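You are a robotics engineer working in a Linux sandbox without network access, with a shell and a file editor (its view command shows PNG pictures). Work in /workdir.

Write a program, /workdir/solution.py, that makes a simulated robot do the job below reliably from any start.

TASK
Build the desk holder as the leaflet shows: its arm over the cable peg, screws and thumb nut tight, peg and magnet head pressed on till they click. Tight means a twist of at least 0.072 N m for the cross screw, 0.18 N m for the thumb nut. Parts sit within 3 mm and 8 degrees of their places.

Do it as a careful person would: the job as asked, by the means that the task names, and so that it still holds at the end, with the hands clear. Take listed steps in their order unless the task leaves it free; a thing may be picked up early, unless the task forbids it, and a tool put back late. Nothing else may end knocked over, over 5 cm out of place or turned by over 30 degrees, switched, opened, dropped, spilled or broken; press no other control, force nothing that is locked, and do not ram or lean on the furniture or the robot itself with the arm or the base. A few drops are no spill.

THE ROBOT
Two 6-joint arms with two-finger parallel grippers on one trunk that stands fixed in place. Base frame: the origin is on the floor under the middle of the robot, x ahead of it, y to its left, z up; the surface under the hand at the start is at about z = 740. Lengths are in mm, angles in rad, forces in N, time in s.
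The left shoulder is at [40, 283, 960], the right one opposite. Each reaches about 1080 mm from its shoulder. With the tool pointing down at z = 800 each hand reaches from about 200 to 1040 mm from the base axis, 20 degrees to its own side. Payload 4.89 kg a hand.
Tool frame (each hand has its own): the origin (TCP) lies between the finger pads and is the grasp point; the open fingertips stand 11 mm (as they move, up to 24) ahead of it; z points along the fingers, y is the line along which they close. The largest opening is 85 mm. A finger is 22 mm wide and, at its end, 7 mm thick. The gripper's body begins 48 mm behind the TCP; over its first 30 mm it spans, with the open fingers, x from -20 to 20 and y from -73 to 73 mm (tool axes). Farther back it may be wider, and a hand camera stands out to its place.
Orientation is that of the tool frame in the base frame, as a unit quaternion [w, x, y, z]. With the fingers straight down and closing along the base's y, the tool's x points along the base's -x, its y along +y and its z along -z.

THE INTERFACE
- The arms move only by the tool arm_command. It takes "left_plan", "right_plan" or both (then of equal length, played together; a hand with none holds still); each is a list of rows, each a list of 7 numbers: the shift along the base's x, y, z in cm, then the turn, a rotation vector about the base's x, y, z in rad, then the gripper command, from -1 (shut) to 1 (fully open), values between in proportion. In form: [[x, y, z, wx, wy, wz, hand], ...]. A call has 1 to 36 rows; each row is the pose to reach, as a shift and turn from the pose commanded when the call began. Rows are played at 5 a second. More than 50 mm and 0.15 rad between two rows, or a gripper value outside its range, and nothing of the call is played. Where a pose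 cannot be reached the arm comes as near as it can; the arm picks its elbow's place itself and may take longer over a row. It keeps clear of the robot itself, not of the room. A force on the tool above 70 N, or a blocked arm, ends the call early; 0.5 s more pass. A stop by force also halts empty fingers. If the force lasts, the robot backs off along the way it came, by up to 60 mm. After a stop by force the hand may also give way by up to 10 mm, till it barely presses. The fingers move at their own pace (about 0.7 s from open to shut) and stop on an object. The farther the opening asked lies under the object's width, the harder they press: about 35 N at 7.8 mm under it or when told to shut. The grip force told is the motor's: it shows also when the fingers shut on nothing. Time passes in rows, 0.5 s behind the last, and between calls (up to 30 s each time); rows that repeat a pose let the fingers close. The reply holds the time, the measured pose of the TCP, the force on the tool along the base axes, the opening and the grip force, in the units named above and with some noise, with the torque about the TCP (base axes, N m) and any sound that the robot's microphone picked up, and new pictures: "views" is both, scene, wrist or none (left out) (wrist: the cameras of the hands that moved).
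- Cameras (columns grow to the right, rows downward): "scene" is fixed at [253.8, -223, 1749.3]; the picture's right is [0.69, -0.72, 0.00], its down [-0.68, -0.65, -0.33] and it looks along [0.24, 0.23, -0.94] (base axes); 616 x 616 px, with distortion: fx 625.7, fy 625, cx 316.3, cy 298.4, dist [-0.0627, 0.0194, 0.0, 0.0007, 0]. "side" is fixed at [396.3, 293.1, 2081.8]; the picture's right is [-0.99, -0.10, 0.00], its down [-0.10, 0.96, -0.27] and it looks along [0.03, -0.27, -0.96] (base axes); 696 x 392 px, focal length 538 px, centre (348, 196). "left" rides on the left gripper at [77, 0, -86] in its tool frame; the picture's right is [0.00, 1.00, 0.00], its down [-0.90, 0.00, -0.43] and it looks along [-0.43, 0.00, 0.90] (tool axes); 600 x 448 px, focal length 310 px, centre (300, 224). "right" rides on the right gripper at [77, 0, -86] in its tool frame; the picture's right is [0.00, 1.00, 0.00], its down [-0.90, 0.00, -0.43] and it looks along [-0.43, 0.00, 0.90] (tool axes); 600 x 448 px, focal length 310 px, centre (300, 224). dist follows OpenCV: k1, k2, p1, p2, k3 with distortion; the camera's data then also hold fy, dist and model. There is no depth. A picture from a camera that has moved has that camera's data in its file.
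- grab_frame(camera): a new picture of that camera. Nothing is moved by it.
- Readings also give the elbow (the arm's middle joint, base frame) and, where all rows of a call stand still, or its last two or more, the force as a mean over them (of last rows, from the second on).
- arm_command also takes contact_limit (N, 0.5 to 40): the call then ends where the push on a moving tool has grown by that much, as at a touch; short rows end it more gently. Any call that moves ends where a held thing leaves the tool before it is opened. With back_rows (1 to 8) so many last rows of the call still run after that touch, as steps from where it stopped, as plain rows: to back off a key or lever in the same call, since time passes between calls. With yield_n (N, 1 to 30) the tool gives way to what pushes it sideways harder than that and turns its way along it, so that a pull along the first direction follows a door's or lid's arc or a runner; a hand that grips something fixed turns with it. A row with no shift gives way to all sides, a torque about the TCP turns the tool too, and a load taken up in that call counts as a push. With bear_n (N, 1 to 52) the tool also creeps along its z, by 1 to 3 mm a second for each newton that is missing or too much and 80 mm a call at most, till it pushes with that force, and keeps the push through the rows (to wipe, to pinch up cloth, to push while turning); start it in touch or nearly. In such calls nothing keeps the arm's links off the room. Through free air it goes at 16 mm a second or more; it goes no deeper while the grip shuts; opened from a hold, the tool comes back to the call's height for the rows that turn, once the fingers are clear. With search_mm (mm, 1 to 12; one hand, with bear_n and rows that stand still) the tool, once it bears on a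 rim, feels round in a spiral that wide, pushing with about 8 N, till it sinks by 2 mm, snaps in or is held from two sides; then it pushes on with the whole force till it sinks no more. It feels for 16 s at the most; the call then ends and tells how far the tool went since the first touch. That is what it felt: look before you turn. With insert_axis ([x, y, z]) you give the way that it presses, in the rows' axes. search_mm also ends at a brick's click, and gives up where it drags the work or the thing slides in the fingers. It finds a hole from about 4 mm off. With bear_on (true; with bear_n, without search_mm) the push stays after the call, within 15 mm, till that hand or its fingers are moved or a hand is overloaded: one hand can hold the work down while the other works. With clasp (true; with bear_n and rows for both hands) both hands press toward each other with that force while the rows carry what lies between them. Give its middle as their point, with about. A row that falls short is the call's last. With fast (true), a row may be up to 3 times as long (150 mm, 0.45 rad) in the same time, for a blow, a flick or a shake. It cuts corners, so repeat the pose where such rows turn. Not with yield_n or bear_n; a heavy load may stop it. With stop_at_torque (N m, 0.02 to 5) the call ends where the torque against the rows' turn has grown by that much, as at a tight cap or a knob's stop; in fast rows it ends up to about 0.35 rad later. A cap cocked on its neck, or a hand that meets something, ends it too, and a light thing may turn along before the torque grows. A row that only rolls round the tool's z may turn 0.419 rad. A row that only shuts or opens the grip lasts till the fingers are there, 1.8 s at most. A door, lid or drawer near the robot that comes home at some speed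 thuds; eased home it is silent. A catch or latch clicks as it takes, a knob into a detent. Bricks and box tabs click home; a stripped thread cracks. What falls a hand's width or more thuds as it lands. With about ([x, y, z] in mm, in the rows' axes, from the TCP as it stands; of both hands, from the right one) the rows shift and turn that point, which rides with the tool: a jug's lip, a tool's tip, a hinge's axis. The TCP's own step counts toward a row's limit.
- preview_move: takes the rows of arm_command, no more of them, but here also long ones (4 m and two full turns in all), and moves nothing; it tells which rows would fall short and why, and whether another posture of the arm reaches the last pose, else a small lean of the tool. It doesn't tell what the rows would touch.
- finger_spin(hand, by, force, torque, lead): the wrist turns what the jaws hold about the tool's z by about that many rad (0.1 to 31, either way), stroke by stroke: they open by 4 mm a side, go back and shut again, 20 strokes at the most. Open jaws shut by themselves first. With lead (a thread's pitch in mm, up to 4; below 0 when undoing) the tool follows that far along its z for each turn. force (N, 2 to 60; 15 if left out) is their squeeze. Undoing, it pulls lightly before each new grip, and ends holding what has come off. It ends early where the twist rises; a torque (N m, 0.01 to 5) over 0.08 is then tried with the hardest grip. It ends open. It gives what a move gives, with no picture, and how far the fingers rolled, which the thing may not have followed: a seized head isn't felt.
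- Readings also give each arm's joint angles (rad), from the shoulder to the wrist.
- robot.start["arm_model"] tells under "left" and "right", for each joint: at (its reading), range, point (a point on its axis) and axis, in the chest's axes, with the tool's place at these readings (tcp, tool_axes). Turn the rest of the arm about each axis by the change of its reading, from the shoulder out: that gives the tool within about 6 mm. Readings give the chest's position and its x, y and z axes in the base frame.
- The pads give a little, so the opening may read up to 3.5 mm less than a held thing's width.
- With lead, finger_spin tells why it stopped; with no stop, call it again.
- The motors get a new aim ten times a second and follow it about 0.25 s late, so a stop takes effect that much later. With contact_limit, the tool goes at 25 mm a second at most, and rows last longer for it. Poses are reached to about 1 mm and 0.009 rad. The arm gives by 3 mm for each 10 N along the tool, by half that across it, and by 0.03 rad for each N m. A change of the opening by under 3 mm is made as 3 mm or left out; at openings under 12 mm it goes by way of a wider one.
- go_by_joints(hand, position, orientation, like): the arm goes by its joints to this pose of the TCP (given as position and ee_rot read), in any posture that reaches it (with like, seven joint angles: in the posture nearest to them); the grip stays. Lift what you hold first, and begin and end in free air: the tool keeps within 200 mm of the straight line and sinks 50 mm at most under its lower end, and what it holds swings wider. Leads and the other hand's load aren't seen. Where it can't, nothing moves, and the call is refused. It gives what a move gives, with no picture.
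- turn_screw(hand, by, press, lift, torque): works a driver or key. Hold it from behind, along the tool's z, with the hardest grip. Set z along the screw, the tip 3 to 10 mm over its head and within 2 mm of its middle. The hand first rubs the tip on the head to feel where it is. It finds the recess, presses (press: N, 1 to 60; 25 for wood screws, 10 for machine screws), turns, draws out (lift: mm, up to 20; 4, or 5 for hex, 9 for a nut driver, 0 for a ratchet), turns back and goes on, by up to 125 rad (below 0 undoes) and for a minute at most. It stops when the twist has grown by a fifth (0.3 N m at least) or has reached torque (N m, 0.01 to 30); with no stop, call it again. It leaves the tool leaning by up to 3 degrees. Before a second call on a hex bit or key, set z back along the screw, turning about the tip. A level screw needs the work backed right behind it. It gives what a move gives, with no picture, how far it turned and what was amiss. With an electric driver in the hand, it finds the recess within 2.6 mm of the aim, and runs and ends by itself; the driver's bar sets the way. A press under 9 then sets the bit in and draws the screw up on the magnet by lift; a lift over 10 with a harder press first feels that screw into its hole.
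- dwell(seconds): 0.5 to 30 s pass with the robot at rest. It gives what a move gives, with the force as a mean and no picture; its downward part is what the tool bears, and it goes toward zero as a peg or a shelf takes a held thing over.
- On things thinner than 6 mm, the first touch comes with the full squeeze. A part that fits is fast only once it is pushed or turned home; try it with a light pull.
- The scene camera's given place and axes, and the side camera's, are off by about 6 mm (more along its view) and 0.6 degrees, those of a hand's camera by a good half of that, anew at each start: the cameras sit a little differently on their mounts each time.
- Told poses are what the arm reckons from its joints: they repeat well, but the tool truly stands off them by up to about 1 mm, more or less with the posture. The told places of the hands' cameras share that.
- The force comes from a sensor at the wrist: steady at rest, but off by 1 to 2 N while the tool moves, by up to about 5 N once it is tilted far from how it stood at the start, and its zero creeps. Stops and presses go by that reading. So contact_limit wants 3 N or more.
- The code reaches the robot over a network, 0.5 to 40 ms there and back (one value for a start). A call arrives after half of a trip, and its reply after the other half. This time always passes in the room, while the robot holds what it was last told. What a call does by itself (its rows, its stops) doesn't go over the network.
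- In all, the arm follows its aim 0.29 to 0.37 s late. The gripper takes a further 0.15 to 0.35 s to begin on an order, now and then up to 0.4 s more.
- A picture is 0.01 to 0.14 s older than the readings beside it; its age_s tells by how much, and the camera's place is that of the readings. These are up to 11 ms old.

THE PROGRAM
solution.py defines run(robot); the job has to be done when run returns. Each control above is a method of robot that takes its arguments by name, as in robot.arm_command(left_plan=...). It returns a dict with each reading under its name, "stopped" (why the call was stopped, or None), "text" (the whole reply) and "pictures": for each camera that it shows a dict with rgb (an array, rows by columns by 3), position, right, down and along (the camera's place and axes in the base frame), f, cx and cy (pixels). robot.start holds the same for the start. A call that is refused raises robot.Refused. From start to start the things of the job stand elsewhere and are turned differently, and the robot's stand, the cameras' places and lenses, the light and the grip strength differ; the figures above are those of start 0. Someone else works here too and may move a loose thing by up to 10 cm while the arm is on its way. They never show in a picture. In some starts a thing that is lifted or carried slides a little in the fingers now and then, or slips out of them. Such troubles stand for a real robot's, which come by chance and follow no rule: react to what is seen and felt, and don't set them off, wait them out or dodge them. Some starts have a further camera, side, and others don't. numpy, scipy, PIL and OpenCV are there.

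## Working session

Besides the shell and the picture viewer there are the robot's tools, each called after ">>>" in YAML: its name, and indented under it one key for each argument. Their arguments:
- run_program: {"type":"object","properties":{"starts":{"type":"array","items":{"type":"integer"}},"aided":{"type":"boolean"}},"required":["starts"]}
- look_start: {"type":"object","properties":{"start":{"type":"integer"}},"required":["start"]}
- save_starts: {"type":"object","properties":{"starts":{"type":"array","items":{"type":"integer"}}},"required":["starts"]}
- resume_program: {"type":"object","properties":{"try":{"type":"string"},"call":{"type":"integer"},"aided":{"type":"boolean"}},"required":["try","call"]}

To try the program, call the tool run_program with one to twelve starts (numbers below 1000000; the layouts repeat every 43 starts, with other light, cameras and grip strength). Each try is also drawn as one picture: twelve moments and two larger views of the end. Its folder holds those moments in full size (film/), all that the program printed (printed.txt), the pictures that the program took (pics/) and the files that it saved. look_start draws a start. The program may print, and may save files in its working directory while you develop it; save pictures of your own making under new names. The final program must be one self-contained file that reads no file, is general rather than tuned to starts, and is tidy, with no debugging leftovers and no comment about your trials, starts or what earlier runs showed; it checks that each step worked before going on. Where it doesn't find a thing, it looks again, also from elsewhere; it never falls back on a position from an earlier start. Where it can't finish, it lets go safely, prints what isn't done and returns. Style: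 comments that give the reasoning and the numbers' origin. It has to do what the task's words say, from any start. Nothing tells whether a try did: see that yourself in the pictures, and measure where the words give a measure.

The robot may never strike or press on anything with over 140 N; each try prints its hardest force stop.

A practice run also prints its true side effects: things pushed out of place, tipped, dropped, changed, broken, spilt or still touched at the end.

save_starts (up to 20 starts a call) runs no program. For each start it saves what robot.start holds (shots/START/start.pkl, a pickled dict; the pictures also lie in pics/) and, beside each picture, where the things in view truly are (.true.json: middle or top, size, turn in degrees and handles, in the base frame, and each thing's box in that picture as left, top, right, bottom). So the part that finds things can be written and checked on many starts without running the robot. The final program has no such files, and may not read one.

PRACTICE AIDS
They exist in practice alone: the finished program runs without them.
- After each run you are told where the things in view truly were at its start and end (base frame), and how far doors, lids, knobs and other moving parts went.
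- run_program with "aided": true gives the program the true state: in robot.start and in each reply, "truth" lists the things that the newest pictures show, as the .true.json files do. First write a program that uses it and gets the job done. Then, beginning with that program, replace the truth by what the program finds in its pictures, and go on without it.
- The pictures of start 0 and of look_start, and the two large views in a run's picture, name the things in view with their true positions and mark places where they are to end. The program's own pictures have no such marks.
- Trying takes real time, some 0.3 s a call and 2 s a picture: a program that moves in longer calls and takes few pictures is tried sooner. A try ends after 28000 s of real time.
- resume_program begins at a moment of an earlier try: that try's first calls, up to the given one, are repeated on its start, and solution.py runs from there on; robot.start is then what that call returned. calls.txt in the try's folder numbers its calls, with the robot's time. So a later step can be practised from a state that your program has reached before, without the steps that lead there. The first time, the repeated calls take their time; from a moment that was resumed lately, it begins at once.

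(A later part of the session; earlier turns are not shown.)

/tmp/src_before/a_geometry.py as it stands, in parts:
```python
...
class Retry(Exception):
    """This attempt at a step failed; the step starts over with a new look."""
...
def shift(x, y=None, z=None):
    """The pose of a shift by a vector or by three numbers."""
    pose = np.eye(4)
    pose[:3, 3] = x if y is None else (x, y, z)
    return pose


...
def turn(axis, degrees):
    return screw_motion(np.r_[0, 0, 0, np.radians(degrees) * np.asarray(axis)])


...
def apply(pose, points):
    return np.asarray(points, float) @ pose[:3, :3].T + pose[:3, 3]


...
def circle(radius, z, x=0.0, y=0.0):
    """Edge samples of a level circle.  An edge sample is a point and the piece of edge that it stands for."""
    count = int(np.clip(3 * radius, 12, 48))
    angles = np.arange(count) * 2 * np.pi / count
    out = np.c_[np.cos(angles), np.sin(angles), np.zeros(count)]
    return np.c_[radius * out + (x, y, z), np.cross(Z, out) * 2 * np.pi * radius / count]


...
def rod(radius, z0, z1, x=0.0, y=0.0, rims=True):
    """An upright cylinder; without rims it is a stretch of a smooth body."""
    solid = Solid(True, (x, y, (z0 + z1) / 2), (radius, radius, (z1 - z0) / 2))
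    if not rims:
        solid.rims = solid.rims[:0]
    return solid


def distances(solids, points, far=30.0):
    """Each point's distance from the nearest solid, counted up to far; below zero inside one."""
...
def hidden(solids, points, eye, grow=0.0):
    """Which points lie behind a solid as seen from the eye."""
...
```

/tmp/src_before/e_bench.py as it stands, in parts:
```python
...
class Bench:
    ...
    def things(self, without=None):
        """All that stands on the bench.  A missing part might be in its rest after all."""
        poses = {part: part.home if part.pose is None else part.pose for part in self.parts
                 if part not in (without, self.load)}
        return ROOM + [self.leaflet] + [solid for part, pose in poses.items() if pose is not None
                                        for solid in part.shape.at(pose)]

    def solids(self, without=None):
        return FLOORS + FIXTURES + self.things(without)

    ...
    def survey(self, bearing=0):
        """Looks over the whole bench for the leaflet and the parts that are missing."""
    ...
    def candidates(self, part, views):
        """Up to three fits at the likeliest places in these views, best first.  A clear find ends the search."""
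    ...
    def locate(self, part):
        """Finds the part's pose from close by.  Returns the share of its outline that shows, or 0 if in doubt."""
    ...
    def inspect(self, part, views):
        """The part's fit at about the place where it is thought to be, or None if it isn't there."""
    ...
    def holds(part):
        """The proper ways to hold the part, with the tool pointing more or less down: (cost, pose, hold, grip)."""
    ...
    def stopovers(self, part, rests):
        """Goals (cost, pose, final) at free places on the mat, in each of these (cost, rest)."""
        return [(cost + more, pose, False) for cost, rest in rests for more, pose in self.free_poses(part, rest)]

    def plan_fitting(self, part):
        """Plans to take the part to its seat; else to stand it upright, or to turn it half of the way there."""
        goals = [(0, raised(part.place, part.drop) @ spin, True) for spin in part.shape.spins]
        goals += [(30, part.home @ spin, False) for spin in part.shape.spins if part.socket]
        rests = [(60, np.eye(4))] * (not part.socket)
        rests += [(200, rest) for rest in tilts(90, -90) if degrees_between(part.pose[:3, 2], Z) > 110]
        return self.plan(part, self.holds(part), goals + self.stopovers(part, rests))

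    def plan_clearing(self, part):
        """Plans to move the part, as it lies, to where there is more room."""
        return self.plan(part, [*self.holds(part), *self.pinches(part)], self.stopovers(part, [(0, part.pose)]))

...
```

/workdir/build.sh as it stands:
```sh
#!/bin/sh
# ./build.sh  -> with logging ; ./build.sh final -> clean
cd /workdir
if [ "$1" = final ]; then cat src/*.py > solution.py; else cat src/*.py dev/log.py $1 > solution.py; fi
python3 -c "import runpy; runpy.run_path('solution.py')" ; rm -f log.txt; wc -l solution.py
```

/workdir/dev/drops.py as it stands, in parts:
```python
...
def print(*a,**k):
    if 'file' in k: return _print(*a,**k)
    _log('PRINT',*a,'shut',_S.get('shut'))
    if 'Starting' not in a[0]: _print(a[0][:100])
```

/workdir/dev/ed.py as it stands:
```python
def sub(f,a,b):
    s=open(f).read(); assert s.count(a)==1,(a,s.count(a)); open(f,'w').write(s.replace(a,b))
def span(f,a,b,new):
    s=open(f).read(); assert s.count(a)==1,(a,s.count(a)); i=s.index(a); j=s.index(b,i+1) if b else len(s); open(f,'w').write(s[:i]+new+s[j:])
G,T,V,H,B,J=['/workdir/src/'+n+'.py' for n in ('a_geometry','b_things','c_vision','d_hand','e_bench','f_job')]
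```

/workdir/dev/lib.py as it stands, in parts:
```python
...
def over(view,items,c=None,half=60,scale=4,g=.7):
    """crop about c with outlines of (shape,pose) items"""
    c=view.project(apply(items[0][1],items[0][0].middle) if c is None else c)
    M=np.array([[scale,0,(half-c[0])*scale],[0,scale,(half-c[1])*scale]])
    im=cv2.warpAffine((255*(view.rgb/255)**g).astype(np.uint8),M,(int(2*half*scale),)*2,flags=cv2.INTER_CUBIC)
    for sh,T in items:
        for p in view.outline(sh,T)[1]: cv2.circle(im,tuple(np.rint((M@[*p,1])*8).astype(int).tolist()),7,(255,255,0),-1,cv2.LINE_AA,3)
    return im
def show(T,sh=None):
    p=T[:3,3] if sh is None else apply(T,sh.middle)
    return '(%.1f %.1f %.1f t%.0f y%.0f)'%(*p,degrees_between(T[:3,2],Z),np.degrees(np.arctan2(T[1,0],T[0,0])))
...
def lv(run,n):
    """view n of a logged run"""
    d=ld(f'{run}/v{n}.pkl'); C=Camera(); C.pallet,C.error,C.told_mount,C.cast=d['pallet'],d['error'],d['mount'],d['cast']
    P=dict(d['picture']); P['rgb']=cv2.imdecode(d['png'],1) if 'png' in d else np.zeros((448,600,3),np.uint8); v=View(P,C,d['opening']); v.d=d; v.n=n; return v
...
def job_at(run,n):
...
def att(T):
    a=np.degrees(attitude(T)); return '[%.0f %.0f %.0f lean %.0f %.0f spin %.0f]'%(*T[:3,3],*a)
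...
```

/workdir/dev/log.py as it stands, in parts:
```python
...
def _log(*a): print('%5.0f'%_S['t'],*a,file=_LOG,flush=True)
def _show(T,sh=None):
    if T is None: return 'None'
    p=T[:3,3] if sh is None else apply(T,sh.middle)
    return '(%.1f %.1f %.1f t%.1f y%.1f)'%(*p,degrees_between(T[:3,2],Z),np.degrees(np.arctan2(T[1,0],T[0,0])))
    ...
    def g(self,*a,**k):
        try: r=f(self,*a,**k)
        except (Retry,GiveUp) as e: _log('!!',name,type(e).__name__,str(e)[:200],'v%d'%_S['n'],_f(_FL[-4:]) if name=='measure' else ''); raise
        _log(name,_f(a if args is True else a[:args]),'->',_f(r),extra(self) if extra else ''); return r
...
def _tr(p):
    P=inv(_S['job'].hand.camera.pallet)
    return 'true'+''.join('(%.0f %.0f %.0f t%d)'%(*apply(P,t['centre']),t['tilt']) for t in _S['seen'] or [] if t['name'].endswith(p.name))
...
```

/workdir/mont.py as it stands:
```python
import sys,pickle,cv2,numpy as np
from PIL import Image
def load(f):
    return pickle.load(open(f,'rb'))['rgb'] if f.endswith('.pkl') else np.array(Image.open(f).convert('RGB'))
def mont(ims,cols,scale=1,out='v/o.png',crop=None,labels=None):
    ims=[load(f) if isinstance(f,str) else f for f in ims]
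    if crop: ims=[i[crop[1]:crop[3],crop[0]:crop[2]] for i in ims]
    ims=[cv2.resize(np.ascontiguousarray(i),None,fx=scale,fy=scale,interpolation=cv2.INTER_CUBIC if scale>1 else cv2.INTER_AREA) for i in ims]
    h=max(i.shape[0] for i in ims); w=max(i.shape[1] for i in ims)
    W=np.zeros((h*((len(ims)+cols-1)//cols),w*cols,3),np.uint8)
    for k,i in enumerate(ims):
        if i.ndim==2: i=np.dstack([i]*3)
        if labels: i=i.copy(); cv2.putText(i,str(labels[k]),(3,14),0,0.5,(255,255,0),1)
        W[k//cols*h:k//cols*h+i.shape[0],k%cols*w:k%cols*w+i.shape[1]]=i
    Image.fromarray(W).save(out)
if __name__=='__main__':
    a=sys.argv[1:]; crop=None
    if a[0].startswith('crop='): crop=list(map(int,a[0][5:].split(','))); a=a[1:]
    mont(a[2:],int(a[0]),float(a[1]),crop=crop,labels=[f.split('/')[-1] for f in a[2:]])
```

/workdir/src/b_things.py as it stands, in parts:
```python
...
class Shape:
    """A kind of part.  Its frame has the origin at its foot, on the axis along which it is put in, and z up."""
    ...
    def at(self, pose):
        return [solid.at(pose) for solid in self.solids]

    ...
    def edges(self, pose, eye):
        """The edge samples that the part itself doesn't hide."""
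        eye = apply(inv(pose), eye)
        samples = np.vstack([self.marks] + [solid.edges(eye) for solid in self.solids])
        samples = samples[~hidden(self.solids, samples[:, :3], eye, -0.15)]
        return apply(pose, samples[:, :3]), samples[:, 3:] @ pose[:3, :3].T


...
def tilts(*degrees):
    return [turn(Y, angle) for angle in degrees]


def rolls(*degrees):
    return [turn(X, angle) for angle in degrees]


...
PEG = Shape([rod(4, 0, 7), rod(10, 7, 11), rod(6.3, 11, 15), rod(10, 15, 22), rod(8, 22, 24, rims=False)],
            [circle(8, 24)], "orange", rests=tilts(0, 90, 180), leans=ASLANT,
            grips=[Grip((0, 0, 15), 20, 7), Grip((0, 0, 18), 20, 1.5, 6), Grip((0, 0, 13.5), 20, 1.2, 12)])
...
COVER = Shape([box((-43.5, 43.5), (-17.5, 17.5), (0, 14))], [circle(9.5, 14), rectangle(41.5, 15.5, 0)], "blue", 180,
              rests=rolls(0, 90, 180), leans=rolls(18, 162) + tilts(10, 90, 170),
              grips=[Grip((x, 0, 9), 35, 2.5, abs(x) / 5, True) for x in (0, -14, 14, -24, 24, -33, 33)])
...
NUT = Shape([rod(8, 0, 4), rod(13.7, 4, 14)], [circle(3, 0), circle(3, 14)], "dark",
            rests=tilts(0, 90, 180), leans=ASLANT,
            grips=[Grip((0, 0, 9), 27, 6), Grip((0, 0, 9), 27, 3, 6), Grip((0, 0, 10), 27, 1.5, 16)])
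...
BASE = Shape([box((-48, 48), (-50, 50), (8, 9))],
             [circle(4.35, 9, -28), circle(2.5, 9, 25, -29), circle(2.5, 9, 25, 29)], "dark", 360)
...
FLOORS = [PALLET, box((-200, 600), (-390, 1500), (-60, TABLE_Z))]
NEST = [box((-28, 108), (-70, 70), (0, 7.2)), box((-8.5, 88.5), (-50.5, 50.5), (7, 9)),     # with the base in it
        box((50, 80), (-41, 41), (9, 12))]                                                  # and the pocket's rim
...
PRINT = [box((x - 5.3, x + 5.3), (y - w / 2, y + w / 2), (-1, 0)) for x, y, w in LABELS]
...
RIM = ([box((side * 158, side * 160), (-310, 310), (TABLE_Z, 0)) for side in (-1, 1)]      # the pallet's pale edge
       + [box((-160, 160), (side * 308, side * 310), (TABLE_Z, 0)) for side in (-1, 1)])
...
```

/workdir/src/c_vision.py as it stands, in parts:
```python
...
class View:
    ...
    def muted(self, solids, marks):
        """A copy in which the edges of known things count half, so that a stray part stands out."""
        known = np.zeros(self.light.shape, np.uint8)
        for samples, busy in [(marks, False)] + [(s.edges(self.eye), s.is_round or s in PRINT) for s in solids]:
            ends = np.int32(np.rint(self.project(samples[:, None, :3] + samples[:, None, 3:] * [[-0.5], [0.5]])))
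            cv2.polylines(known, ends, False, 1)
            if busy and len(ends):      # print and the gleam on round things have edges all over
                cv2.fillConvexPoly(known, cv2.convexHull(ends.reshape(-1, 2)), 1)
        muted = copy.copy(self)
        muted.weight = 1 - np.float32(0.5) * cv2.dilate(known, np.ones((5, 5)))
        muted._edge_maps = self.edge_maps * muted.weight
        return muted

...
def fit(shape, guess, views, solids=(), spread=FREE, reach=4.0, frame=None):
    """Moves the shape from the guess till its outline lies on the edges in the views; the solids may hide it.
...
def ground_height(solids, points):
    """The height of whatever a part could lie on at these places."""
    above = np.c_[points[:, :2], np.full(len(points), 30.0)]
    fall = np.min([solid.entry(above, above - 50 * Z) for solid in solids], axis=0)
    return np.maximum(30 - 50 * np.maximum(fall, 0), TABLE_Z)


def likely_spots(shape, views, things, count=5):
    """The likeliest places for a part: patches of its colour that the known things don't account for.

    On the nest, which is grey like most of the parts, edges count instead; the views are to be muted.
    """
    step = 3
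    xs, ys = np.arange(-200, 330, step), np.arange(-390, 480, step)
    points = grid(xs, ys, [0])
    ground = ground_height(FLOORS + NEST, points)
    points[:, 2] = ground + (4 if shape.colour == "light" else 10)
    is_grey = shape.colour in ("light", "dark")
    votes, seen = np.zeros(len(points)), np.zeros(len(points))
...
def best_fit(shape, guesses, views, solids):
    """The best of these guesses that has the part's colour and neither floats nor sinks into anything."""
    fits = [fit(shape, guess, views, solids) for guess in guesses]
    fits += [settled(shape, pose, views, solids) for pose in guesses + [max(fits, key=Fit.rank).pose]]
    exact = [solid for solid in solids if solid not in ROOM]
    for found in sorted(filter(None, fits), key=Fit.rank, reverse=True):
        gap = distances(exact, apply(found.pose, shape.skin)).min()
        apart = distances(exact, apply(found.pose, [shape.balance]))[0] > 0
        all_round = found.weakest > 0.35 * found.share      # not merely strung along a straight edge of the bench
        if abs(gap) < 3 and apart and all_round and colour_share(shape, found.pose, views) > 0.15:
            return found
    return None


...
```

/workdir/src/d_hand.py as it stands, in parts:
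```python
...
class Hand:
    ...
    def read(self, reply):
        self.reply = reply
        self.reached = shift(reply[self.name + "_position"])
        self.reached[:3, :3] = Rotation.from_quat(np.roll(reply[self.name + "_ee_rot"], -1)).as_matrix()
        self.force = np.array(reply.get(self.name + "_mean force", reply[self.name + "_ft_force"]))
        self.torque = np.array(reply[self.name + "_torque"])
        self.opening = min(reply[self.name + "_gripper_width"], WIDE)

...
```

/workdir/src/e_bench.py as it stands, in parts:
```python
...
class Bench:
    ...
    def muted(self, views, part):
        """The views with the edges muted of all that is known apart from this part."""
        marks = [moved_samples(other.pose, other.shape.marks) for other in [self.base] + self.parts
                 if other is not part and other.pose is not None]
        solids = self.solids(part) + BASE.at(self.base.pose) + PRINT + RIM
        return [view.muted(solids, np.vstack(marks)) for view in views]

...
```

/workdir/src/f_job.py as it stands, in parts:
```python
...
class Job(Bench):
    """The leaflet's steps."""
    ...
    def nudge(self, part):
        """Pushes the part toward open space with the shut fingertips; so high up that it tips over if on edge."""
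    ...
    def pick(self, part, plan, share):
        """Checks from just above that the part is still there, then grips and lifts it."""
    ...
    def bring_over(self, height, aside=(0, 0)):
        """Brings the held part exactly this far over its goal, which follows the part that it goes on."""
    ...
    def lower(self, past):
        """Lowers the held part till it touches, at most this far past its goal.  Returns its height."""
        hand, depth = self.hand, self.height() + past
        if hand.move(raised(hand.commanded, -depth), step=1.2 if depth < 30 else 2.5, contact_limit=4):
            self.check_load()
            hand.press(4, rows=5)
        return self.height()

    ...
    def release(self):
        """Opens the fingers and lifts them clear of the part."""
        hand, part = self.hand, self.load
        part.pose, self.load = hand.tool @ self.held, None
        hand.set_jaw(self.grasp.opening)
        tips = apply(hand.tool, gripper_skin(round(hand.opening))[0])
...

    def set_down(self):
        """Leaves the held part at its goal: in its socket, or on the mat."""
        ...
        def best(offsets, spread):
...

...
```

View /workdir/v/o.png

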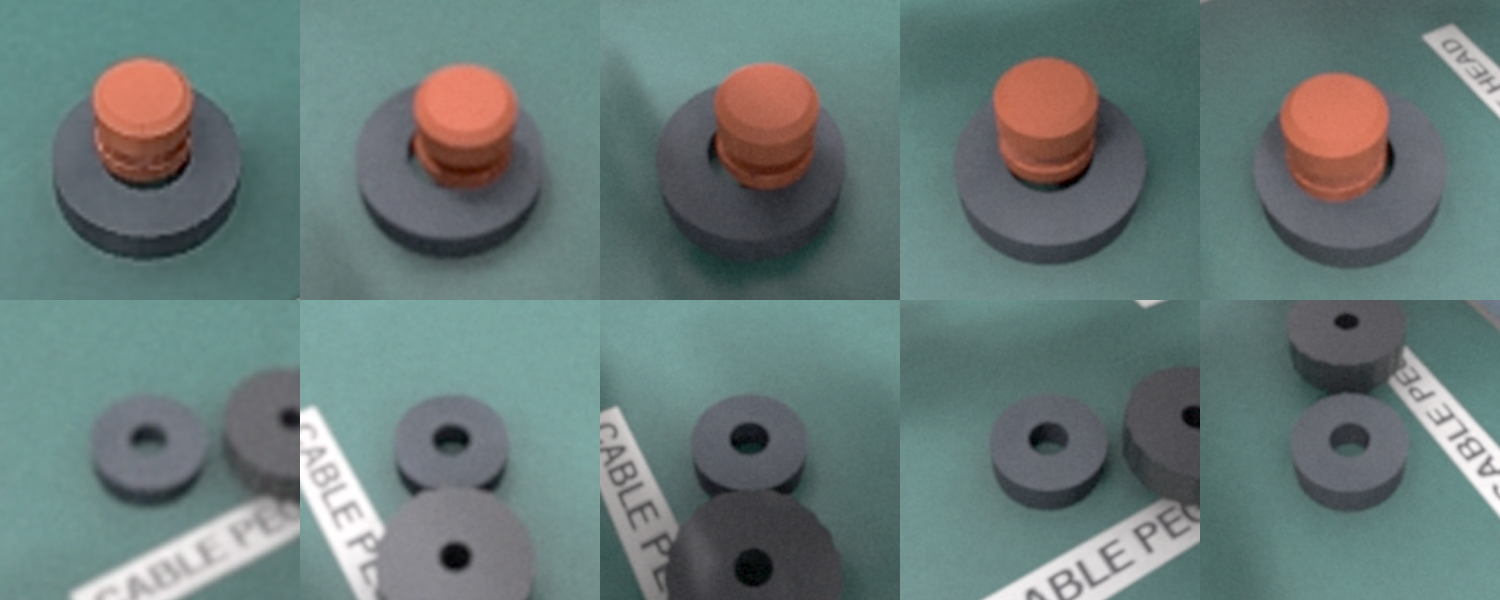

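```bash
cd /workdir && cat > /tmp/t.py <<'E'
exec(open('/workdir/dev/lib.py').read())
r='runs/047_start42'
j,v=job_at(r,15); p=j.peg
sv=[lv(r,n) for n in range(10,14)]; cv=[lv(r,14),v]
print('spots',likely_spots(PEG,j.muted(sv,p),j.things(p)))
print('cands',[(show(f.pose),round(f.share,2)) for f in j.candidates(p,sv)])
T=shift(73,-231,2)
for name,vs in (('plain',cv),('muted',j.muted(cv,p))):
    f=fit(PEG,T,vs,j.solids(p)); print(name,show(f.pose),round(f.share,2),'gap',distances(j.solids(p),apply(f.pose,PEG.skin)).min().round(1))
p.pose=T; f=j.inspect(p,cv); print('inspect',f and (show(f.pose),round(f.share,2)))
for rad in (9,9.3,9.6,10): 
    vs=[lv(r,n) for n in (16,17,18)]; print(rad,round(fit(Shape([rod(20.5,8.5,9)],[circle(rad,9)]),shift(70,-230,0),vs,PEG.at(T),(1,1,0,0,0,0)).merit))
for rad in (4,4.3,4.6,5): 
    vs=[lv(r,n) for n in (21,22,23)]; print(rad,round(fit(Shape([rod(12.5,6.5,7)],[circle(rad,7)]),shift(-100,-60,0),vs,(),(1,1,0,0,0,0)).merit))
E
python3 /tmp/t.py; grep -n "RESTS\|NEST" src/*.py | cut -c1-170
```

```text
spots [array([  88., -249.,   10.]), array([ 13., 342.,  -2.]), array([ 49., 324.,  -2.])]
cands [('(68.9 -225.8 9.0 t0 y100)', np.float64(0.32)), ('(68.0 329.6 0.6 t63 y-129)', np.float64(0.37))]
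plain (73.8 -229.7 1.9 t3 y0) 0.73 gap -4.4
muted (73.8 -229.8 1.9 t2 y-0) 0.42 gap -4.4
inspect None
9 355
9.3 375
9.6 354
10 303
4 -40
4.3 -45
4.6 -61
5 -51
src/b_things.py:106:BASE_IN_NEST = shift(40, 0, 0)
src/b_things.py:111:NEST = [box((-28, 108), (-70, 70), (0, 7.2)), box((-8.5, 88.5), (-50.5, 50.5), (7, 9)),     # with the base in it
src/b_things.py:115:RESTS = [rod(12.5, 0, 7, -100, -60), rod(20.5, 0, 9, 70, -230),                  # two empty rings
src/b_things.py:120:FIXTURES = NEST + RESTS
src/c_vision.py:160:        pattern = np.select([distances(PRINT, points) <= 0, distances(NEST, points) <= 0, off_mat <= 0,
src/c_vision.py:300:    ground = ground_height(FLOORS + NEST, points)
src/c_vision.py:306:        shown[shown] = ~hidden(things + RESTS + (PRINT + RIM) * is_grey, beyond[shown], view.eye, 1.5)
src/c_vision.py:309:        votes += shown * np.where(hidden(NEST * is_grey, beyond, view.eye, 1.5), edges, colour)
src/e_bench.py:236:        screens = [solid for solid in RESTS + self.things() if distances([solid], np.array([point]))[0] > 3]
src/f_job.py:15:        base = Part("base", BASE, None, BASE_IN_NEST, entry=0, lean=0, pose=BASE_IN_NEST)
```

```bash
cd /workdir && cat > /tmp/t.py <<'E'
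exec(open('/workdir/dev/lib.py').read())
r='runs/047_start42'
vs=[lv(r,n) for n in (20,21,22,23)]
N=NUT.at(shift(-113.8,-85.9,0)); best=[]
for R in (12,12.5,13):
  for rad in (4,4.4,4.8):
    for z in (0,2,4):
        sh=Shape([rod(R,6.9,7)],[circle(rad,7)])
        f=fit(sh,shift(-100,-60,z),vs,N,(3,3,3,0,0,0),8); best.append((round(f.merit),R,rad,show(f.pose),round(f.share,2)))
print(*sorted(best)[-4:],sep='\n')
ims=[cv2.resize(over(v,[(Shape([rod(12.5,0,7)],[circle(4.4,7)]),shift(-100,-60,0))],None,60,2.5),(300,300)) for v in vs]
vs=[lv(r,n) for n in (15,16,17,18)]; best=[]
for R in (20,20.5,21):
  for rad in (9,9.4,9.8):
        sh=Shape([rod(R,8.9,9)],[circle(rad,9)])
        f=fit(sh,shift(70,-230,0),vs,PEG.at(shift(73.8,-229.7,2)),(3,3,3,0,0,0),8); best.append((round(f.merit),R,rad,show(f.pose),round(f.share,2)))
print(*sorted(best)[-4:],sep='\n')
ims2=[cv2.resize(over(v,[(Shape([rod(20.5,0,9)],[circle(9.4,9)]),shift(70,-230,0))],None,75,2),(300,300)) for v in vs]
cv2.imwrite('v/o.png',np.vstack([np.hstack(ims),np.hstack(ims2)])[...,::-1])
E
python3 /tmp/t.py
```

```text
(596, 12, 4.4, '(-99.9 -59.9 1.7 t0 y0)', np.float64(0.67))
(596, 12, 4.4, '(-99.9 -59.9 1.7 t0 y0)', np.float64(0.67))
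(596, 12, 4.8, '(-99.9 -59.9 1.7 t0 y0)', np.float64(0.67))
(596, 12, 4.8, '(-99.9 -59.9 1.7 t0 y0)', np.float64(0.67))
(432, 20, 9.8, '(70.2 -229.6 -0.7 t0 y0)', np.float64(0.47))
(483, 20.5, 9, '(70.2 -229.6 -0.4 t0 y0)', np.float64(0.49))
(483, 20.5, 9.4, '(70.2 -229.6 -0.4 t0 y0)', np.float64(0.49))
(483, 20.5, 9.8, '(70.2 -229.6 -0.4 t0 y0)', np.float64(0.49))
```

View /workdir/v/o.png

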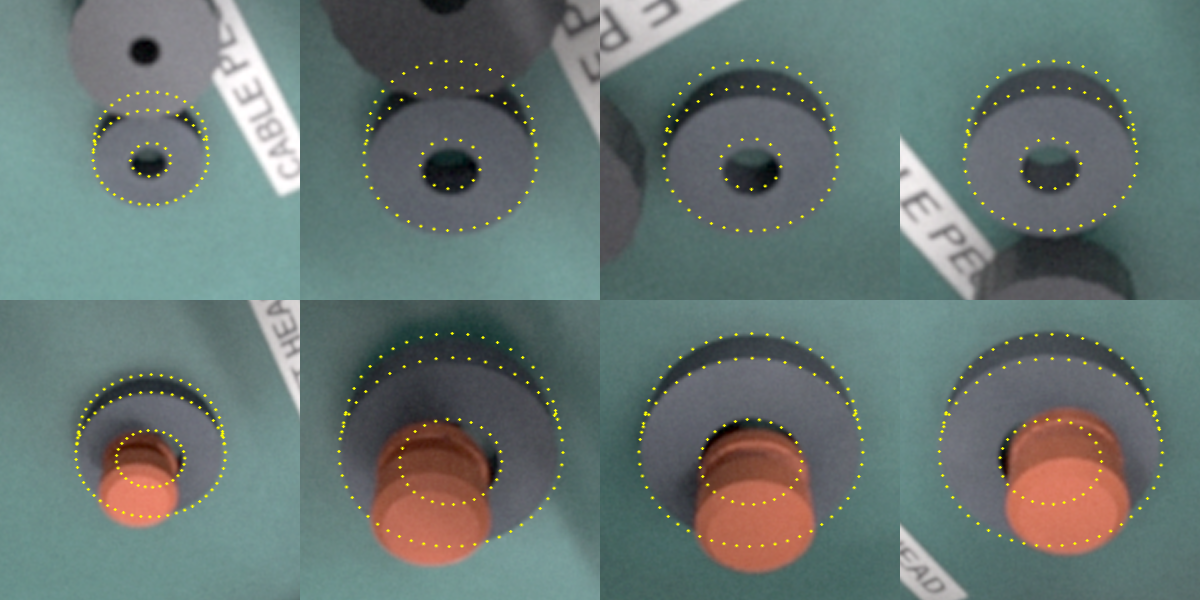

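```bash
cd /workdir && cat > /tmp/e.py <<'E'
exec(open('/workdir/dev/ed.py').read())
sub(T,'''RESTS = [rod(12.5, 0, 7, -100, -60), rod(20.5, 0, 9, 70, -230),                  # two empty rings
         rod(7, 0, 8, -40, -130),                                                # the washer's rest
''','''RINGS = [rod(12, 0, 9, -100, -60), rod(20.5, 0, 9, 70, -230)]       # made for peg and head, but any part may be in them
HOLES = [rod(4.4, 0, 9, -100, -60), rod(9.4, 0, 9, 70, -230)]       # of the rings
RESTS = [rod(7, 0, 8, -40, -130),                                                # the washer's rest
''')
sub(T,'FIXTURES = NEST + RESTS','FIXTURES = NEST + RINGS + RESTS')
sub(T,'''rests=rolls(0, 90, 180), leans=rolls(18, 162) + tilts(10, 90, 170),''','''rests=rolls(0, 90, 180), leans=rolls(18, 162) + tilts(10, 90, 170), balance=(0, 0, 10),''')
sub(B,'for solid in RESTS + self.things() if','for solid in RINGS + RESTS + self.things() if')
sub(B,'self.solids(part) + BASE.at(self.base.pose) + PRINT + RIM','self.solids(part) + BASE.at(self.base.pose) + HOLES + PRINT + RIM')
sub(V,'''        for samples, busy in [(marks, False)] + [(s.edges(self.eye), s.is_round or s in PRINT) for s in solids]:
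''','''        outlines = [(s.edges(self.eye), s in PRINT or s.is_round and s not in RINGS + HOLES) for s in solids]
        for samples, busy in [(marks, False)] + outlines:
''')
sub(V,'print and the gleam on round things have edges all over','print and the gleam on round things have edges all over; the rings are matt')
sub(V,'On the nest, which is grey like most of the parts, edges count instead; the views are to be muted.','On the nest and the rings, which are grey like most of the parts, edges count instead; the views are to be muted.')
sub(V,'ground_height(FLOORS + NEST, points)','ground_height(FLOORS + NEST + RINGS, points)')
sub(V,'hidden(NEST * is_grey,','hidden((NEST + RINGS) * is_grey,')
sub(V,'''        gap = distances(exact, apply(found.pose, shape.skin)).min()
        apart = distances(exact, apply(found.pose, [shape.balance]))[0] > 0
        all_round = found.weakest > 0.35 * found.share      # not merely strung along a straight edge of the bench
        if abs(gap) < 3 and apart and all_round and''','''        points = apply(found.pose, np.vstack([shape.balance, shape.skin]))
        gaps = np.maximum(distances(exact, points), -distances(HOLES, points))
        all_round = found.weakest > 0.35 * found.share      # not merely strung along a straight edge of the bench
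        if abs(gaps.min()) < 3 and gaps[0] > 0 and all_round and''')
E
python3 /tmp/e.py; awk 'length>120' src/*.py; cat > /tmp/t.py <<'E'
exec(open('/workdir/dev/lib.py').read())
r='runs/047_start42'
j,v=job_at(r,15); p=j.peg
sv=[lv(r,n) for n in range(10,14)]; cv=[lv(r,14),v]
print('spots',likely_spots(PEG,j.muted(sv,p),j.things(p)))
C=j.candidates(p,sv)
print('cands',[(show(f.pose),round(f.share,2)) for f in C])
p.pose=C[0].pose; f=j.inspect(p,cv); print('inspect',f and (show(f.pose),round(f.share,2)))
p.pose=f.pose; x=j.plan_fitting(p); print(x.hand.name,att(x.pose@x.hold),att(x.goal@x.hold),x.grip,x.final)
E
python3 /tmp/t.py; cat dev/reg.py | head -40; ls dev shots | head -100 | tr '\n' ' '
```

```text
spots [array([  70., -225.,   19.]), array([  82., -240.,   19.]), array([ 13., 342.,  -2.]), array([  58., -213.,   10.]), array([  94., -252.,   10.])]
cands [('(72.2 -229.6 4.7 t0 y0)', np.float64(0.37))]
inspect ('(74.1 -229.7 1.9 t3 y0)', np.float64(0.52))
right [73 -231 43 lean 2 -2 spin 60] [12 -0 43 lean 0 0 spin 60] Grip(point=(0, 0, 18), width=20, past=1.5, cost=6, flat=False, give=3.5, makeshift=False) True
# regression of inspections, surveys and candidates against truth; prints one line a case.  SRC=dir
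import os
exec(open('/workdir/dev/lib.py').read().replace('/workdir/src',os.environ.get('SRC','/workdir/src')))
import re
for R in sum((sorted(glob.glob('runs/'+a)) for a in sys.argv[1:]),[]):
    L=open(R+'/log.txt').read()
    def err(p,pose,vs):
        if pose is None: return -1
        T=[apply(inv(w.camera.pallet),t['centre']) for w in vs for t in w.d['truth'] or [] if t['name'].endswith(p.name)]
        return min([norm(apply(pose,p.shape.middle)-t) for t in T],default=99)
    for m in re.finditer(r'candidates \[(.*?)\] .* v(\d+)\n(?=(?:.*candidates.*\n)*(.*))',L):
        n=int(m[2]); j,v=job_at(R,n); k=4 if 'survey' in m[3] else 2; vs=[lv(R,i) for i in range(n-k+1,n+1)]
        for w in vs:
            if w.d['hand']==v.d['hand']: w.camera=vs[-1].camera; w.place()
        if n<13:
            if m[1]!='column': continue
            for p in j.parts: p.pose=p.home
            it=iter(vs); j.view_of=lambda *a:next(it); j.survey()
            for p in j.parts:
                if p.home is None: print(R[5:],n,'S',p.name.split()[-1],'%.0f'%err(p,p.pose,vs),flush=True)
            continue
        ps=[q for q in j.parts if q.name==m[1]]
        p=min(ps,key=lambda q:0 if q.pose is None else norm(v.project(apply(q.pose,q.shape.middle))-(300,170)))
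        fs=j.candidates(p,vs); print(R[5:],n,'C',p.name.split()[-1],*['%.0f'%err(p,f.pose,vs) for f in fs] or [-1],flush=True)
    for m in re.finditer(r'inspect \[(.*?)\] -> (None|mid\((\S+) (\S+) .* t(\S+) .* s(\S+)) v(\d+)',L):
        n=int(m[7]); j,v=job_at(R,n); vs=[lv(R,n-1),v]
        ps=[q for q in j.parts if q.name==m[1] and q.pose is not None]
        if not ps: continue
        p=min(ps,key=lambda q:norm(v.project(apply(q.pose,q.shape.middle))-(300,170)))
        if p.is_home and m[2]!='None': continue
        f=j.inspect(p,vs); print(R[5:],n,'I',p.name.split()[-1],'%.0f'%err(p,f and f.pose,vs),flush=True)
dev: base.py cal.py cal11.npy clean_038.py clean_045.py cyc.py drops.py e1.py e2.py e3.py e3h.py e4.py e5.py ed.py ends.py finds.py geo.py heights.py holds.py inj.py insp.py lib.py log.py mc.py mcs.py meas.py prev.py reg.py regcmp.py slide.py stat2.py turns.py why.py x1.py x2.py x3.py x4.py x5.py yaws.py  shots: 0 1 10 11 12 13 14 15 16 17 18 19 2 20 21 22 23 24 25 26 27 28 29 3 30 31 32 33 34 35 36 37 38 39 4 5 6 7 8 9 
```

```bash
cd /workdir && cat > dev/x6.py <<'E'
_st=Job.steps
_rng=np.random.default_rng()
def _place(self,p,x,y):
    share=self.locate(p); g=shift(x,y,12)@turn(Z,_rng.uniform(0,360))
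    plan=self.plan(p,self.holds(p),[(0,g@turn(Z,a),False) for a in range(0,360,30)])
    if not plan: _log('NOPLACE',p.name); p.skip=1; return
    p.skip=0; self.pick(p,plan,share); self.bring_over(0); self.lower(past=12); self.release(); _log('INJECT',p.name,x,y)
def _forget(self,ps):
    for p in ps: p.pose=None
    self.survey()
def _clear(self,p):
    if p.skip: return
    share=self.locate(p); _log('FOUND',p.name,_show(p.pose,p.shape),'s%.2f'%share,_tr(p),'v%d'%_S['n'])
    plan=self.plan(p,self.holds(p),self.stopovers(p,[(0,np.eye(4))]))
    if not plan: _log('NOPLAN',p.name); plan=self.plan_clearing(p)
    if not plan: self.nudge(p); raise Retry('nudged')
    self.pick(p,plan,share); self.set_down()
def _st2(self):
    s=_st(self)[:1]; H=np.array((70,-230)); P=np.array((-100,-60))
    def r(d): a=_rng.uniform(0,7); return np.round(d*np.array((np.cos(a),np.sin(a))),1)
    for pair in (((self.nut,H),(self.peg,P)),((self.head,H),(self.nut,P)),((self.peg,H+r(15)),(self.head,P)),
                 ((self.nut,H+r(5)),(self.head,P+r(18))),((self.head,H+r(6)),(self.cover,P)),((self.peg,H+r(4)),(self.nut,P+r(14))),
                 ((self.nut,H+r(14)),(self.peg,P+r(7))),((self.washer,H),(self.column,P))):
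        for p,xy in pair: s.append(('place',lambda p=p,xy=xy:_place(self,p,*xy)))
        s.append(('forget',lambda pair=pair:_forget(self,[p for p,_ in pair])))
        for p,xy in pair: s.append(('clear '+p.name,lambda p=p:_clear(self,p)))
    return s
Job.steps=_st2
E
./build.sh dev/x6.py
```

```text
2161 solution.py
```

>>> run_program:
  starts: [17,73]
  aided: true

```text
start 17: the program ran to its end; ended at 1932 s after 1357 calls; force stops 0; side effects: none; picture: runs/048_start17/film.png
truly, at the start (base frame, mm): flanged column middle [616.0, 139.0, 815.0], turned -88.0 degrees; foot cover middle [379.0, 122.0, 759.0], turned -21.0 degrees; holder arm middle [560.0, -110.0, 773.0], turned -90.0 degrees; nylon washer middle [445.0, -110.0, 762.0], turned -90.0 degrees; cross screw middle [465.0, 190.0, 771.0], turned -90.0 degrees; cross screw middle [465.0, 140.0, 771.0], turned -90.0 degrees; thumb nut middle [379.0, 25.0, 759.0], turned -61.0 degrees; magnet head middle [460.0, -276.0, 761.0], turned 128.0 degrees; cable peg middle [396.0, 198.0, 764.0], turned 54.0 degrees; cross screwdriver middle [503.0, 278.0, 854.0], turned 81.0 degrees; green-sealed box middle [598.0, 485.0, 807.0], turned -90.0 degrees; red-sealed box middle [656.0, 483.0, 807.0], turned -90.0 degrees; blue-sealed box middle [714.0, 485.0, 807.0], turned -90.0 degrees; desk holder leaflet middle [779.0, -61.0, 873.0], turned -95.0 degrees; weighted base middle [525.0, 20.0, 758.0], turned -90.0 degrees; orange-sealed box middle [772.0, 483.0, 807.0], turned -90.0 degrees
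truly, at the end (base frame, mm): flanged column middle [604.0, 171.0, 815.0], turned -60.0 degrees; foot cover middle [384.0, 50.0, 759.0], turned -60.0 degrees; holder arm middle [560.0, -110.0, 773.0], turned -90.0 degrees; nylon washer middle [485.0, -190.0, 754.0], turned -107.0 degrees; cross screw middle [465.0, 190.0, 771.0], turned -90.0 degrees; cross screw middle [465.0, 140.0, 771.0], turned -90.0 degrees; thumb nut middle [505.0, -250.0, 759.0], turned -84.0 degrees; magnet head middle [385.0, -210.0, 761.0], turned 154.0 degrees; cable peg middle [365.0, -90.0, 764.0], turned -28.0 degrees; green-sealed box middle [598.0, 485.0, 807.0], turned -90.0 degrees; red-sealed box middle [656.0, 483.0, 807.0], turned -90.0 degrees; export carton back bottom flap middle [596.0, 735.0, 751.0], turned to 0.0 degrees (shut 90.0, open 0.0); export carton right bottom flap middle [600.0, 705.0, 744.0], turned to -0.0 degrees (shut 90.0, open 0.0); blue-sealed box middle [714.0, 485.0, 807.0], turned -90.0 degrees; cross screwdriver middle [503.0, 279.0, 854.0], turned 81.0 degrees
truly, parts that move: export carton back bottom flap turns from 90 (shut) to 0 (open) degrees: 0 at the start, 0 to 0 on the way, 0 at the end; export carton right bottom flap turns from 90 (shut) to 0 (open) degrees: -0 at the start, -0 to -0 on the way, -0 at the end
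Starting over with clear column: stopped in row 17 (left hand): the force on the tool changed by as much as wa
Starting over with clear column: stopped in row 2 (left hand): the force on the tool changed by as much as was
Starting over with clear column: stopped in row 2 (left hand): the force on the tool changed by as much as was
Starting over with clear column: stopped in row 2 (left hand): the force on the tool changed by as much as was
The desk holder is built.

start 73: the program ran to its end; ended at 2039 s after 1438 calls; force stops 0; side effects: none; picture: runs/048_start73/film.png
truly, at the start (base frame, mm): flanged column middle [464.0, 103.0, 815.0], turned 179.0 degrees; foot cover middle [357.0, 201.0, 759.0], turned -179.0 degrees; holder arm middle [560.0, -110.0, 773.0], turned -90.0 degrees; nylon washer middle [445.0, -110.0, 762.0], turned -90.0 degrees; cross screw middle [465.0, 190.0, 771.0], turned -90.0 degrees; cross screw middle [465.0, 140.0, 771.0], turned -90.0 degrees; thumb nut middle [490.0, -190.0, 759.0], turned -105.0 degrees; magnet head middle [407.0, -263.0, 761.0], turned 169.0 degrees; cable peg middle [352.0, -65.0, 764.0], turned 21.0 degrees; cross screwdriver middle [503.0, 278.0, 854.0], turned 81.0 degrees; green-sealed box middle [598.0, 485.0, 807.0], turned -90.0 degrees; red-sealed box middle [656.0, 483.0, 807.0], turned -90.0 degrees; blue-sealed box middle [714.0, 485.0, 807.0], turned -90.0 degrees; orange-sealed box middle [772.0, 483.0, 807.0], turned -90.0 degrees; ribbed foam stand middle [685.0, 485.0, 757.0], turned -90.0 degrees; weighted base middle [525.0, 20.0, 758.0], turned -90.0 degrees
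truly, at the end (base frame, mm): flanged column middle [365.0, 110.0, 815.0], turned -180.0 degrees; foot cover middle [366.0, -150.0, 759.0], turned -120.0 degrees; holder arm middle [560.0, -110.0, 773.0], turned -90.0 degrees; nylon washer middle [605.0, -251.0, 754.0], turned -98.0 degrees; cross screw middle [465.0, 190.0, 771.0], turned -90.0 degrees; cross screw middle [465.0, 140.0, 771.0], turned -90.0 degrees; thumb nut middle [485.0, -210.0, 759.0], turned -109.0 degrees; magnet head middle [605.0, 170.0, 761.0], turned 170.0 degrees; cable peg middle [365.0, 10.0, 764.0], turned 15.0 degrees; green-sealed box middle [598.0, 485.0, 807.0], turned -90.0 degrees; red-sealed box middle [656.0, 483.0, 807.0], turned -90.0 degrees; export carton back bottom flap middle [596.0, 735.0, 751.0], turned to 0.0 degrees (shut 90.0, open 0.0); export carton right bottom flap middle [600.0, 705.0, 744.0], turned to -0.0 degrees (shut 90.0, open 0.0); blue-sealed box middle [714.0, 485.0, 807.0], turned -90.0 degrees; cross screwdriver middle [503.0, 279.0, 854.0], turned 81.0 degrees
truly, parts that move: export carton back bottom flap turns from 90 (shut) to 0 (open) degrees: 0 at the start, 0 to 0 on the way, 0 at the end; export carton right bottom flap turns from 90 (shut) to 0 (open) degrees: -0 at the start, -0 to -0 on the way, -0 at the end
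Starting over with place: stopped in row 15 (left hand): the held thing left the tool; the commanded pose is n
Starting over with place: stopped in row 6 (left hand): the held thing left the tool; the commanded pose is no
Starting over with clear magnet head: stopped in row 3 (left hand): the held thing left the tool; the commande
The desk holder is built.
```

```bash
cd /workdir && for s in 17 73; do echo == $s; grep -E "INJECT|FOUND|NOPL|PRINT|Traceback|Error" runs/048_start$s/log.txt | cut -c1-150; done
```

```text
== 17
   99 INJECT thumb nut 70 -230
  153 INJECT cable peg -100 -60
  189 FOUND thumb nut (70.6 -230.1 12.4 t2.6 y10.3) s0.53 true(71 -230 12 t0) v23
  235 FOUND cable peg (-99.4 -61.0 14.8 t0.0 y-19.7) s0.39 true(-100 -60 13 t0) v27
  322 INJECT magnet head 70 -230
  372 INJECT thumb nut -100 -60
  402 FOUND magnet head (70.0 -229.3 9.3 t1.6 y0.2) s0.63 true(70 -230 9 t0) v43
  447 FOUND thumb nut (-100.5 -60.2 16.0 t0.0 y140.1) s0.49 true(-100 -60 15 t0) v47
  538 INJECT cable peg 68.3 -244.9
  590 INJECT magnet head -100 -60
  626 FOUND cable peg (68.3 -245.5 21.0 t0.0 y-10.1) s0.55 true(68 -246 21 t0) v63
  674 FOUND magnet head (-100.1 -59.4 17.8 t0.0 y-5.6) s0.59 true(-101 -59 17 t0) v67
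  764 INJECT thumb nut 74.0 -233.0
  810 INJECT magnet head -115.6 -69.0
  838 FOUND thumb nut (72.8 -231.4 15.3 t17.6 y118.3) s0.49 true(72 -232 15 t17) v83
  888 FOUND magnet head (-118.6 -71.4 12.9 t28.0 y-135.9) s0.60 true(-119 -71 12 t28) v87
  999 INJECT magnet head 74.5 -226.0
 1052 INJECT foot cover -100 -60
 1082 FOUND magnet head (75.9 -224.9 17.8 t0.0 y155.8) s0.57 true(75 -225 19 t0) v107
 1132 FOUND foot cover (-100.4 -60.0 7.4 t0.3 y148.2) s0.73 true(-100 -60 8 t0) v111
 1217 INJECT cable peg 73.9 -231.0
 1265 INJECT thumb nut -86.4 -56.8
 1297 FOUND cable peg (73.8 -231.1 14.4 t0.5 y-10.1) s0.50 true(74 -231 15 t0) v127
 1346 FOUND thumb nut (-82.5 -57.0 11.7 t43.6 y20.7) s0.66 true(-83 -57 12 t44) v131
 1436 INJECT thumb nut 73.9 -216.6
 1488 INJECT cable peg -103.9 -65.8
 1527 FOUND thumb nut (73.9 -217.1 16.0 t0.0 y0.0) s0.50 true(74 -217 17 t0) v147
 1573 FOUND cable peg (-104.3 -66.3 21.0 t0.0 y10.2) s0.55 true(-104 -66 20 t0) v151
 1657 INJECT washer 70 -230
 1723 INJECT column -100 -60
 1756 FOUND washer (70.1 -230.2 11.0 t0.0 y93.6) s0.51 true(70 -230 12 t0) v168
 1801 FOUND column (-100.6 -60.0 72.0 t0.0 y3.0) s0.54 true(-100 -60 71 t0) v172
 1846 PRINT Starting over with clear column: stopped in row 17 (left hand): the force on the tool changed by as much as was asked; the commanded pose 
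 1853 PRINT Starting over with clear column: stopped in row 2 (left hand): the force on the tool changed by as much as was asked; the commanded pose n
 1861 PRINT Starting over with clear column: stopped in row 2 (left hand): the force on the tool changed by as much as was asked; the commanded pose n
 1868 PRINT Starting over with clear column: stopped in row 2 (left hand): the force on the tool changed by as much as was asked; the commanded pose n
 1884 FOUND column (94.2 144.4 63.0 t0.0 y15.0) s0.72 true(94 144 63 t0) v180
 1929 PRINT The desk holder is built.
== 73
   91 INJECT thumb nut 70 -230
  140 INJECT cable peg -100 -60
  176 FOUND thumb nut (70.5 -229.7 12.3 t2.8 y-90.3) s0.51 true(70 -230 12 t0) v23
  222 FOUND cable peg (-100.0 -60.8 13.8 t0.9 y-10.1) s0.49 true(-100 -60 14 t0) v27
  330 INJECT magnet head 70 -230
  379 INJECT thumb nut -100 -60
  408 FOUND magnet head (70.3 -229.5 8.8 t0.0 y0.1) s0.56 true(70 -229 9 t0) v47
  456 FOUND thumb nut (-100.3 -59.9 16.0 t0.0 y-0.0) s0.49 true(-100 -60 15 t0) v51
  547 INJECT cable peg 67.0 -215.3
  597 INJECT magnet head -100 -60
  634 FOUND cable peg (67.7 -214.9 21.0 t0.0 y-20.3) s0.49 true(67 -215 21 t0) v67
  682 FOUND magnet head (-100.9 -59.9 17.8 t0.0 y5.8) s0.60 true(-101 -60 17 t0) v71
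  762 PRINT Starting over with place: stopped in row 15 (left hand): the held thing left the tool; the commanded pose is now the measured one
  807 INJECT thumb nut 72.1 -225.4
  834 PRINT Starting over with place: stopped in row 6 (left hand): the held thing left the tool; the commanded pose is now the measured one
  886 INJECT magnet head -117.5 -56.0
  976 FOUND thumb nut (71.0 -227.8 15.7 t14.2 y-2.5) s0.47 true(71 -228 15 t15) v105
 1024 FOUND magnet head (-120.4 -54.4 12.9 t29.0 y161.1) s0.60 true(-121 -55 12 t29) v109
 1044 PRINT Starting over with clear magnet head: stopped in row 3 (left hand): the held thing left the tool; the commanded pose is now the measured o
 1054 FOUND magnet head (-121.0 -54.9 13.7 t27.8 y-23.1) s0.57 true(-122 -56 12 t28) v112
 1146 INJECT magnet head 74.7 -226.3
 1209 INJECT foot cover -100 -60
 1243 FOUND magnet head (75.0 -226.6 17.8 t0.0 y0.4) s0.58 true(75 -227 18 t0) v128
 1304 FOUND foot cover (-99.6 -60.3 7.6 t0.5 y168.4) s0.75 true(-100 -60 8 t0) v132
 1390 INJECT cable peg 68.6 -233.8
 1444 INJECT thumb nut -86.6 -55.8
 1471 FOUND cable peg (68.7 -233.5 14.6 t1.9 y-10.2) s0.50 true(69 -234 14 t0) v148
 1519 FOUND thumb nut (-83.3 -54.1 12.0 t43.9 y19.4) s0.72 true(-83 -54 12 t44) v152
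 1610 INJECT thumb nut 60.3 -219.9
 1662 INJECT cable peg -104.2 -54.4
 1698 FOUND thumb nut (60.3 -219.8 16.0 t0.0 y10.3) s0.45 true(60 -220 16 t0) v168
 1743 FOUND cable peg (-104.9 -55.2 21.0 t0.0 y-10.2) s0.59 true(-105 -55 21 t0) v172
 1829 INJECT washer 70 -230
 1887 INJECT column -100 -60
 1936 FOUND washer (70.0 -230.4 11.0 t0.0 y-140.0) s0.45 true(70 -230 11 t0) v189
 1982 FOUND column (-100.4 -60.1 72.0 t0.0 y87.6) s0.53 true(-100 -60 72 t0) v193
 2035 PRINT The desk holder is built.
```

```bash
cd /workdir; sed -n '/FOUND column/,$p' runs/048_start17/log.txt | grep -v -E "PRINT|home_in" | cut -c1-210 | head -40
```

```text
 1801 FOUND column (-100.6 -60.0 72.0 t0.0 y3.0) s0.54 true(-100 -60 71 t0) v172
 1801 plan [column] -> plan left pick[-101 -60 110 lean 0 0 spin 18] put[120 150 101 lean 0 0 spin 15] open32 grip[ 0  0 92]/16.0 w18.0 a0.0 final=0 v172
 1820 feel [] -> [0.06 0.01] [-100.47  -60.14  173.  ]
 1829 check_hold v174 d [-0.21 -0.07  0.08] [0.06 0.11 0.23] fit(-100.5 -60.3 28.6 t0.2 y2.8) s0.65 m374
 1829 pick [column] -> None v174 (-100.5 -60.6 9.0 t0.0 y3.0) w17.7
 1846    #1296 arm_comma {'contact_limit': 9} p [604.6, 169.6, 887.0] F [1.1, -1.1, -0.7] T 0.01 w 10.9 ['touch']
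 1846 !! set_down Retry stopped in row 17 (left hand): the force on the tool changed by as much as was asked; the commanded pose now lies on the row's line, as far along as the tool got v174 
 1847 check_hold v175 d [ 1.43 -0.12  0.15] [ 0.06  0.62 -1.26] fit(118.4 149.2 34.1 t0.7 y1.1) s0.15 m-65
 1853    #1302 arm_comma {'contact_limit': 9} p [605.7, 170.0, 886.3] F [1.0, -1.3, -0.3] T -0.01 w 10.9 ['touch']
 1853 !! set_down Retry stopped in row 2 (left hand): the force on the tool changed by as much as was asked; the commanded pose now lies on the row's line, as far along as the tool got v175 
 1855 check_hold v176 d [ 1.   -0.42  0.09] [0.2  0.44 0.25] fit(118.6 149.2 33.4 t1.1 y0.8) s0.20 m-34
 1861    #1308 arm_comma {'contact_limit': 9} p [605.3, 170.8, 886.1] F [1.5, -0.4, 0.1] T 0.01 w 10.9 ['touch']
 1861 !! set_down Retry stopped in row 2 (left hand): the force on the tool changed by as much as was asked; the commanded pose now lies on the row's line, as far along as the tool got v176 
 1862 check_hold v177 d [ 0.23 -0.28 -0.01] [0.14 0.11 0.86] fit(118.2 149.4 33.1 t1.3 y-0.1) s0.19 m-39
 1868    #1314 arm_comma {'contact_limit': 9} p [605.4, 171.1, 885.8] F [1.0, -0.8, 0.0] T 0.0 w 10.9 ['touch']
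 1868 !! set_down Retry stopped in row 2 (left hand): the force on the tool changed by as much as was asked; the commanded pose now lies on the row's line, as far along as the tool got v177 
 1870 check_hold v178 d [ 0.11 -0.12  0.  ] [0.06 0.06 0.1 ] fit(118.1 149.5 33.1 t1.3 y-0.2) s0.20 m-35
 1873    #1317 arm_comma {'contact_limit': 4} p [605.3, 171.1, 885.8] F [0.4, -1.1, 0.1] T 0.0 w 10.9 ['touch']
 1884 inspect [column] -> mid(94.2 144.4 63.0 t0.0 y15.0) s0.72 v180 true(94 144 63 t0)
 1884 FOUND column (94.2 144.4 63.0 t0.0 y15.0) s0.72 true(94 144 63 t0) v180
 1884 plan [column] -> plan left pick[94 144 101 lean 0 0 spin -60] put[120 150 101 lean 0 0 spin -45] open32 grip[ 0  0 92]/16.0 w18.0 a-0.0 final=0 v180
 1898 feel [] -> [0.33 0.01] [ 94.61 144.41 163.65]
 1907 check_hold v182 d [-0.96 -0.17 10.18] [ 0.17 -0.3  -3.54] fit(94.6 144.1 9.6 t0.1 y18.6) s0.73 m445
 1907 pick [column] -> None v182 (94.4 144.4 0.0 t0.0 y15.1) w17.7
 1913 check_hold v183 d [-0.17 -0.02  0.06] [ 0.01 -0.05 -0.06] fit(120.0 150.1 17.7 t0.1 y29.8) s0.73 m445
 1918 feel [] -> [-0.23  0.  ] [119.65 150.52 129.23]
 1923    #1352 arm_comma {'contact_limit': 4} p [604.5, 170.6, 861.7] F [0.4, -0.1, 0.7] T 0.01 w 17.7 ['touch']
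 1925    #1353 arm_comma {'bear_n': 4} p [604.5, 170.6, 861.7] F [-0.4, 0.3, 5.2] T 0.02 w 17.7 []
 1925 lower [] -> -1.18 
 1929 set_down [] -> None 
 1929 ===== taking the hand away #1355 cpu 290
 1932 end cpu 290
```

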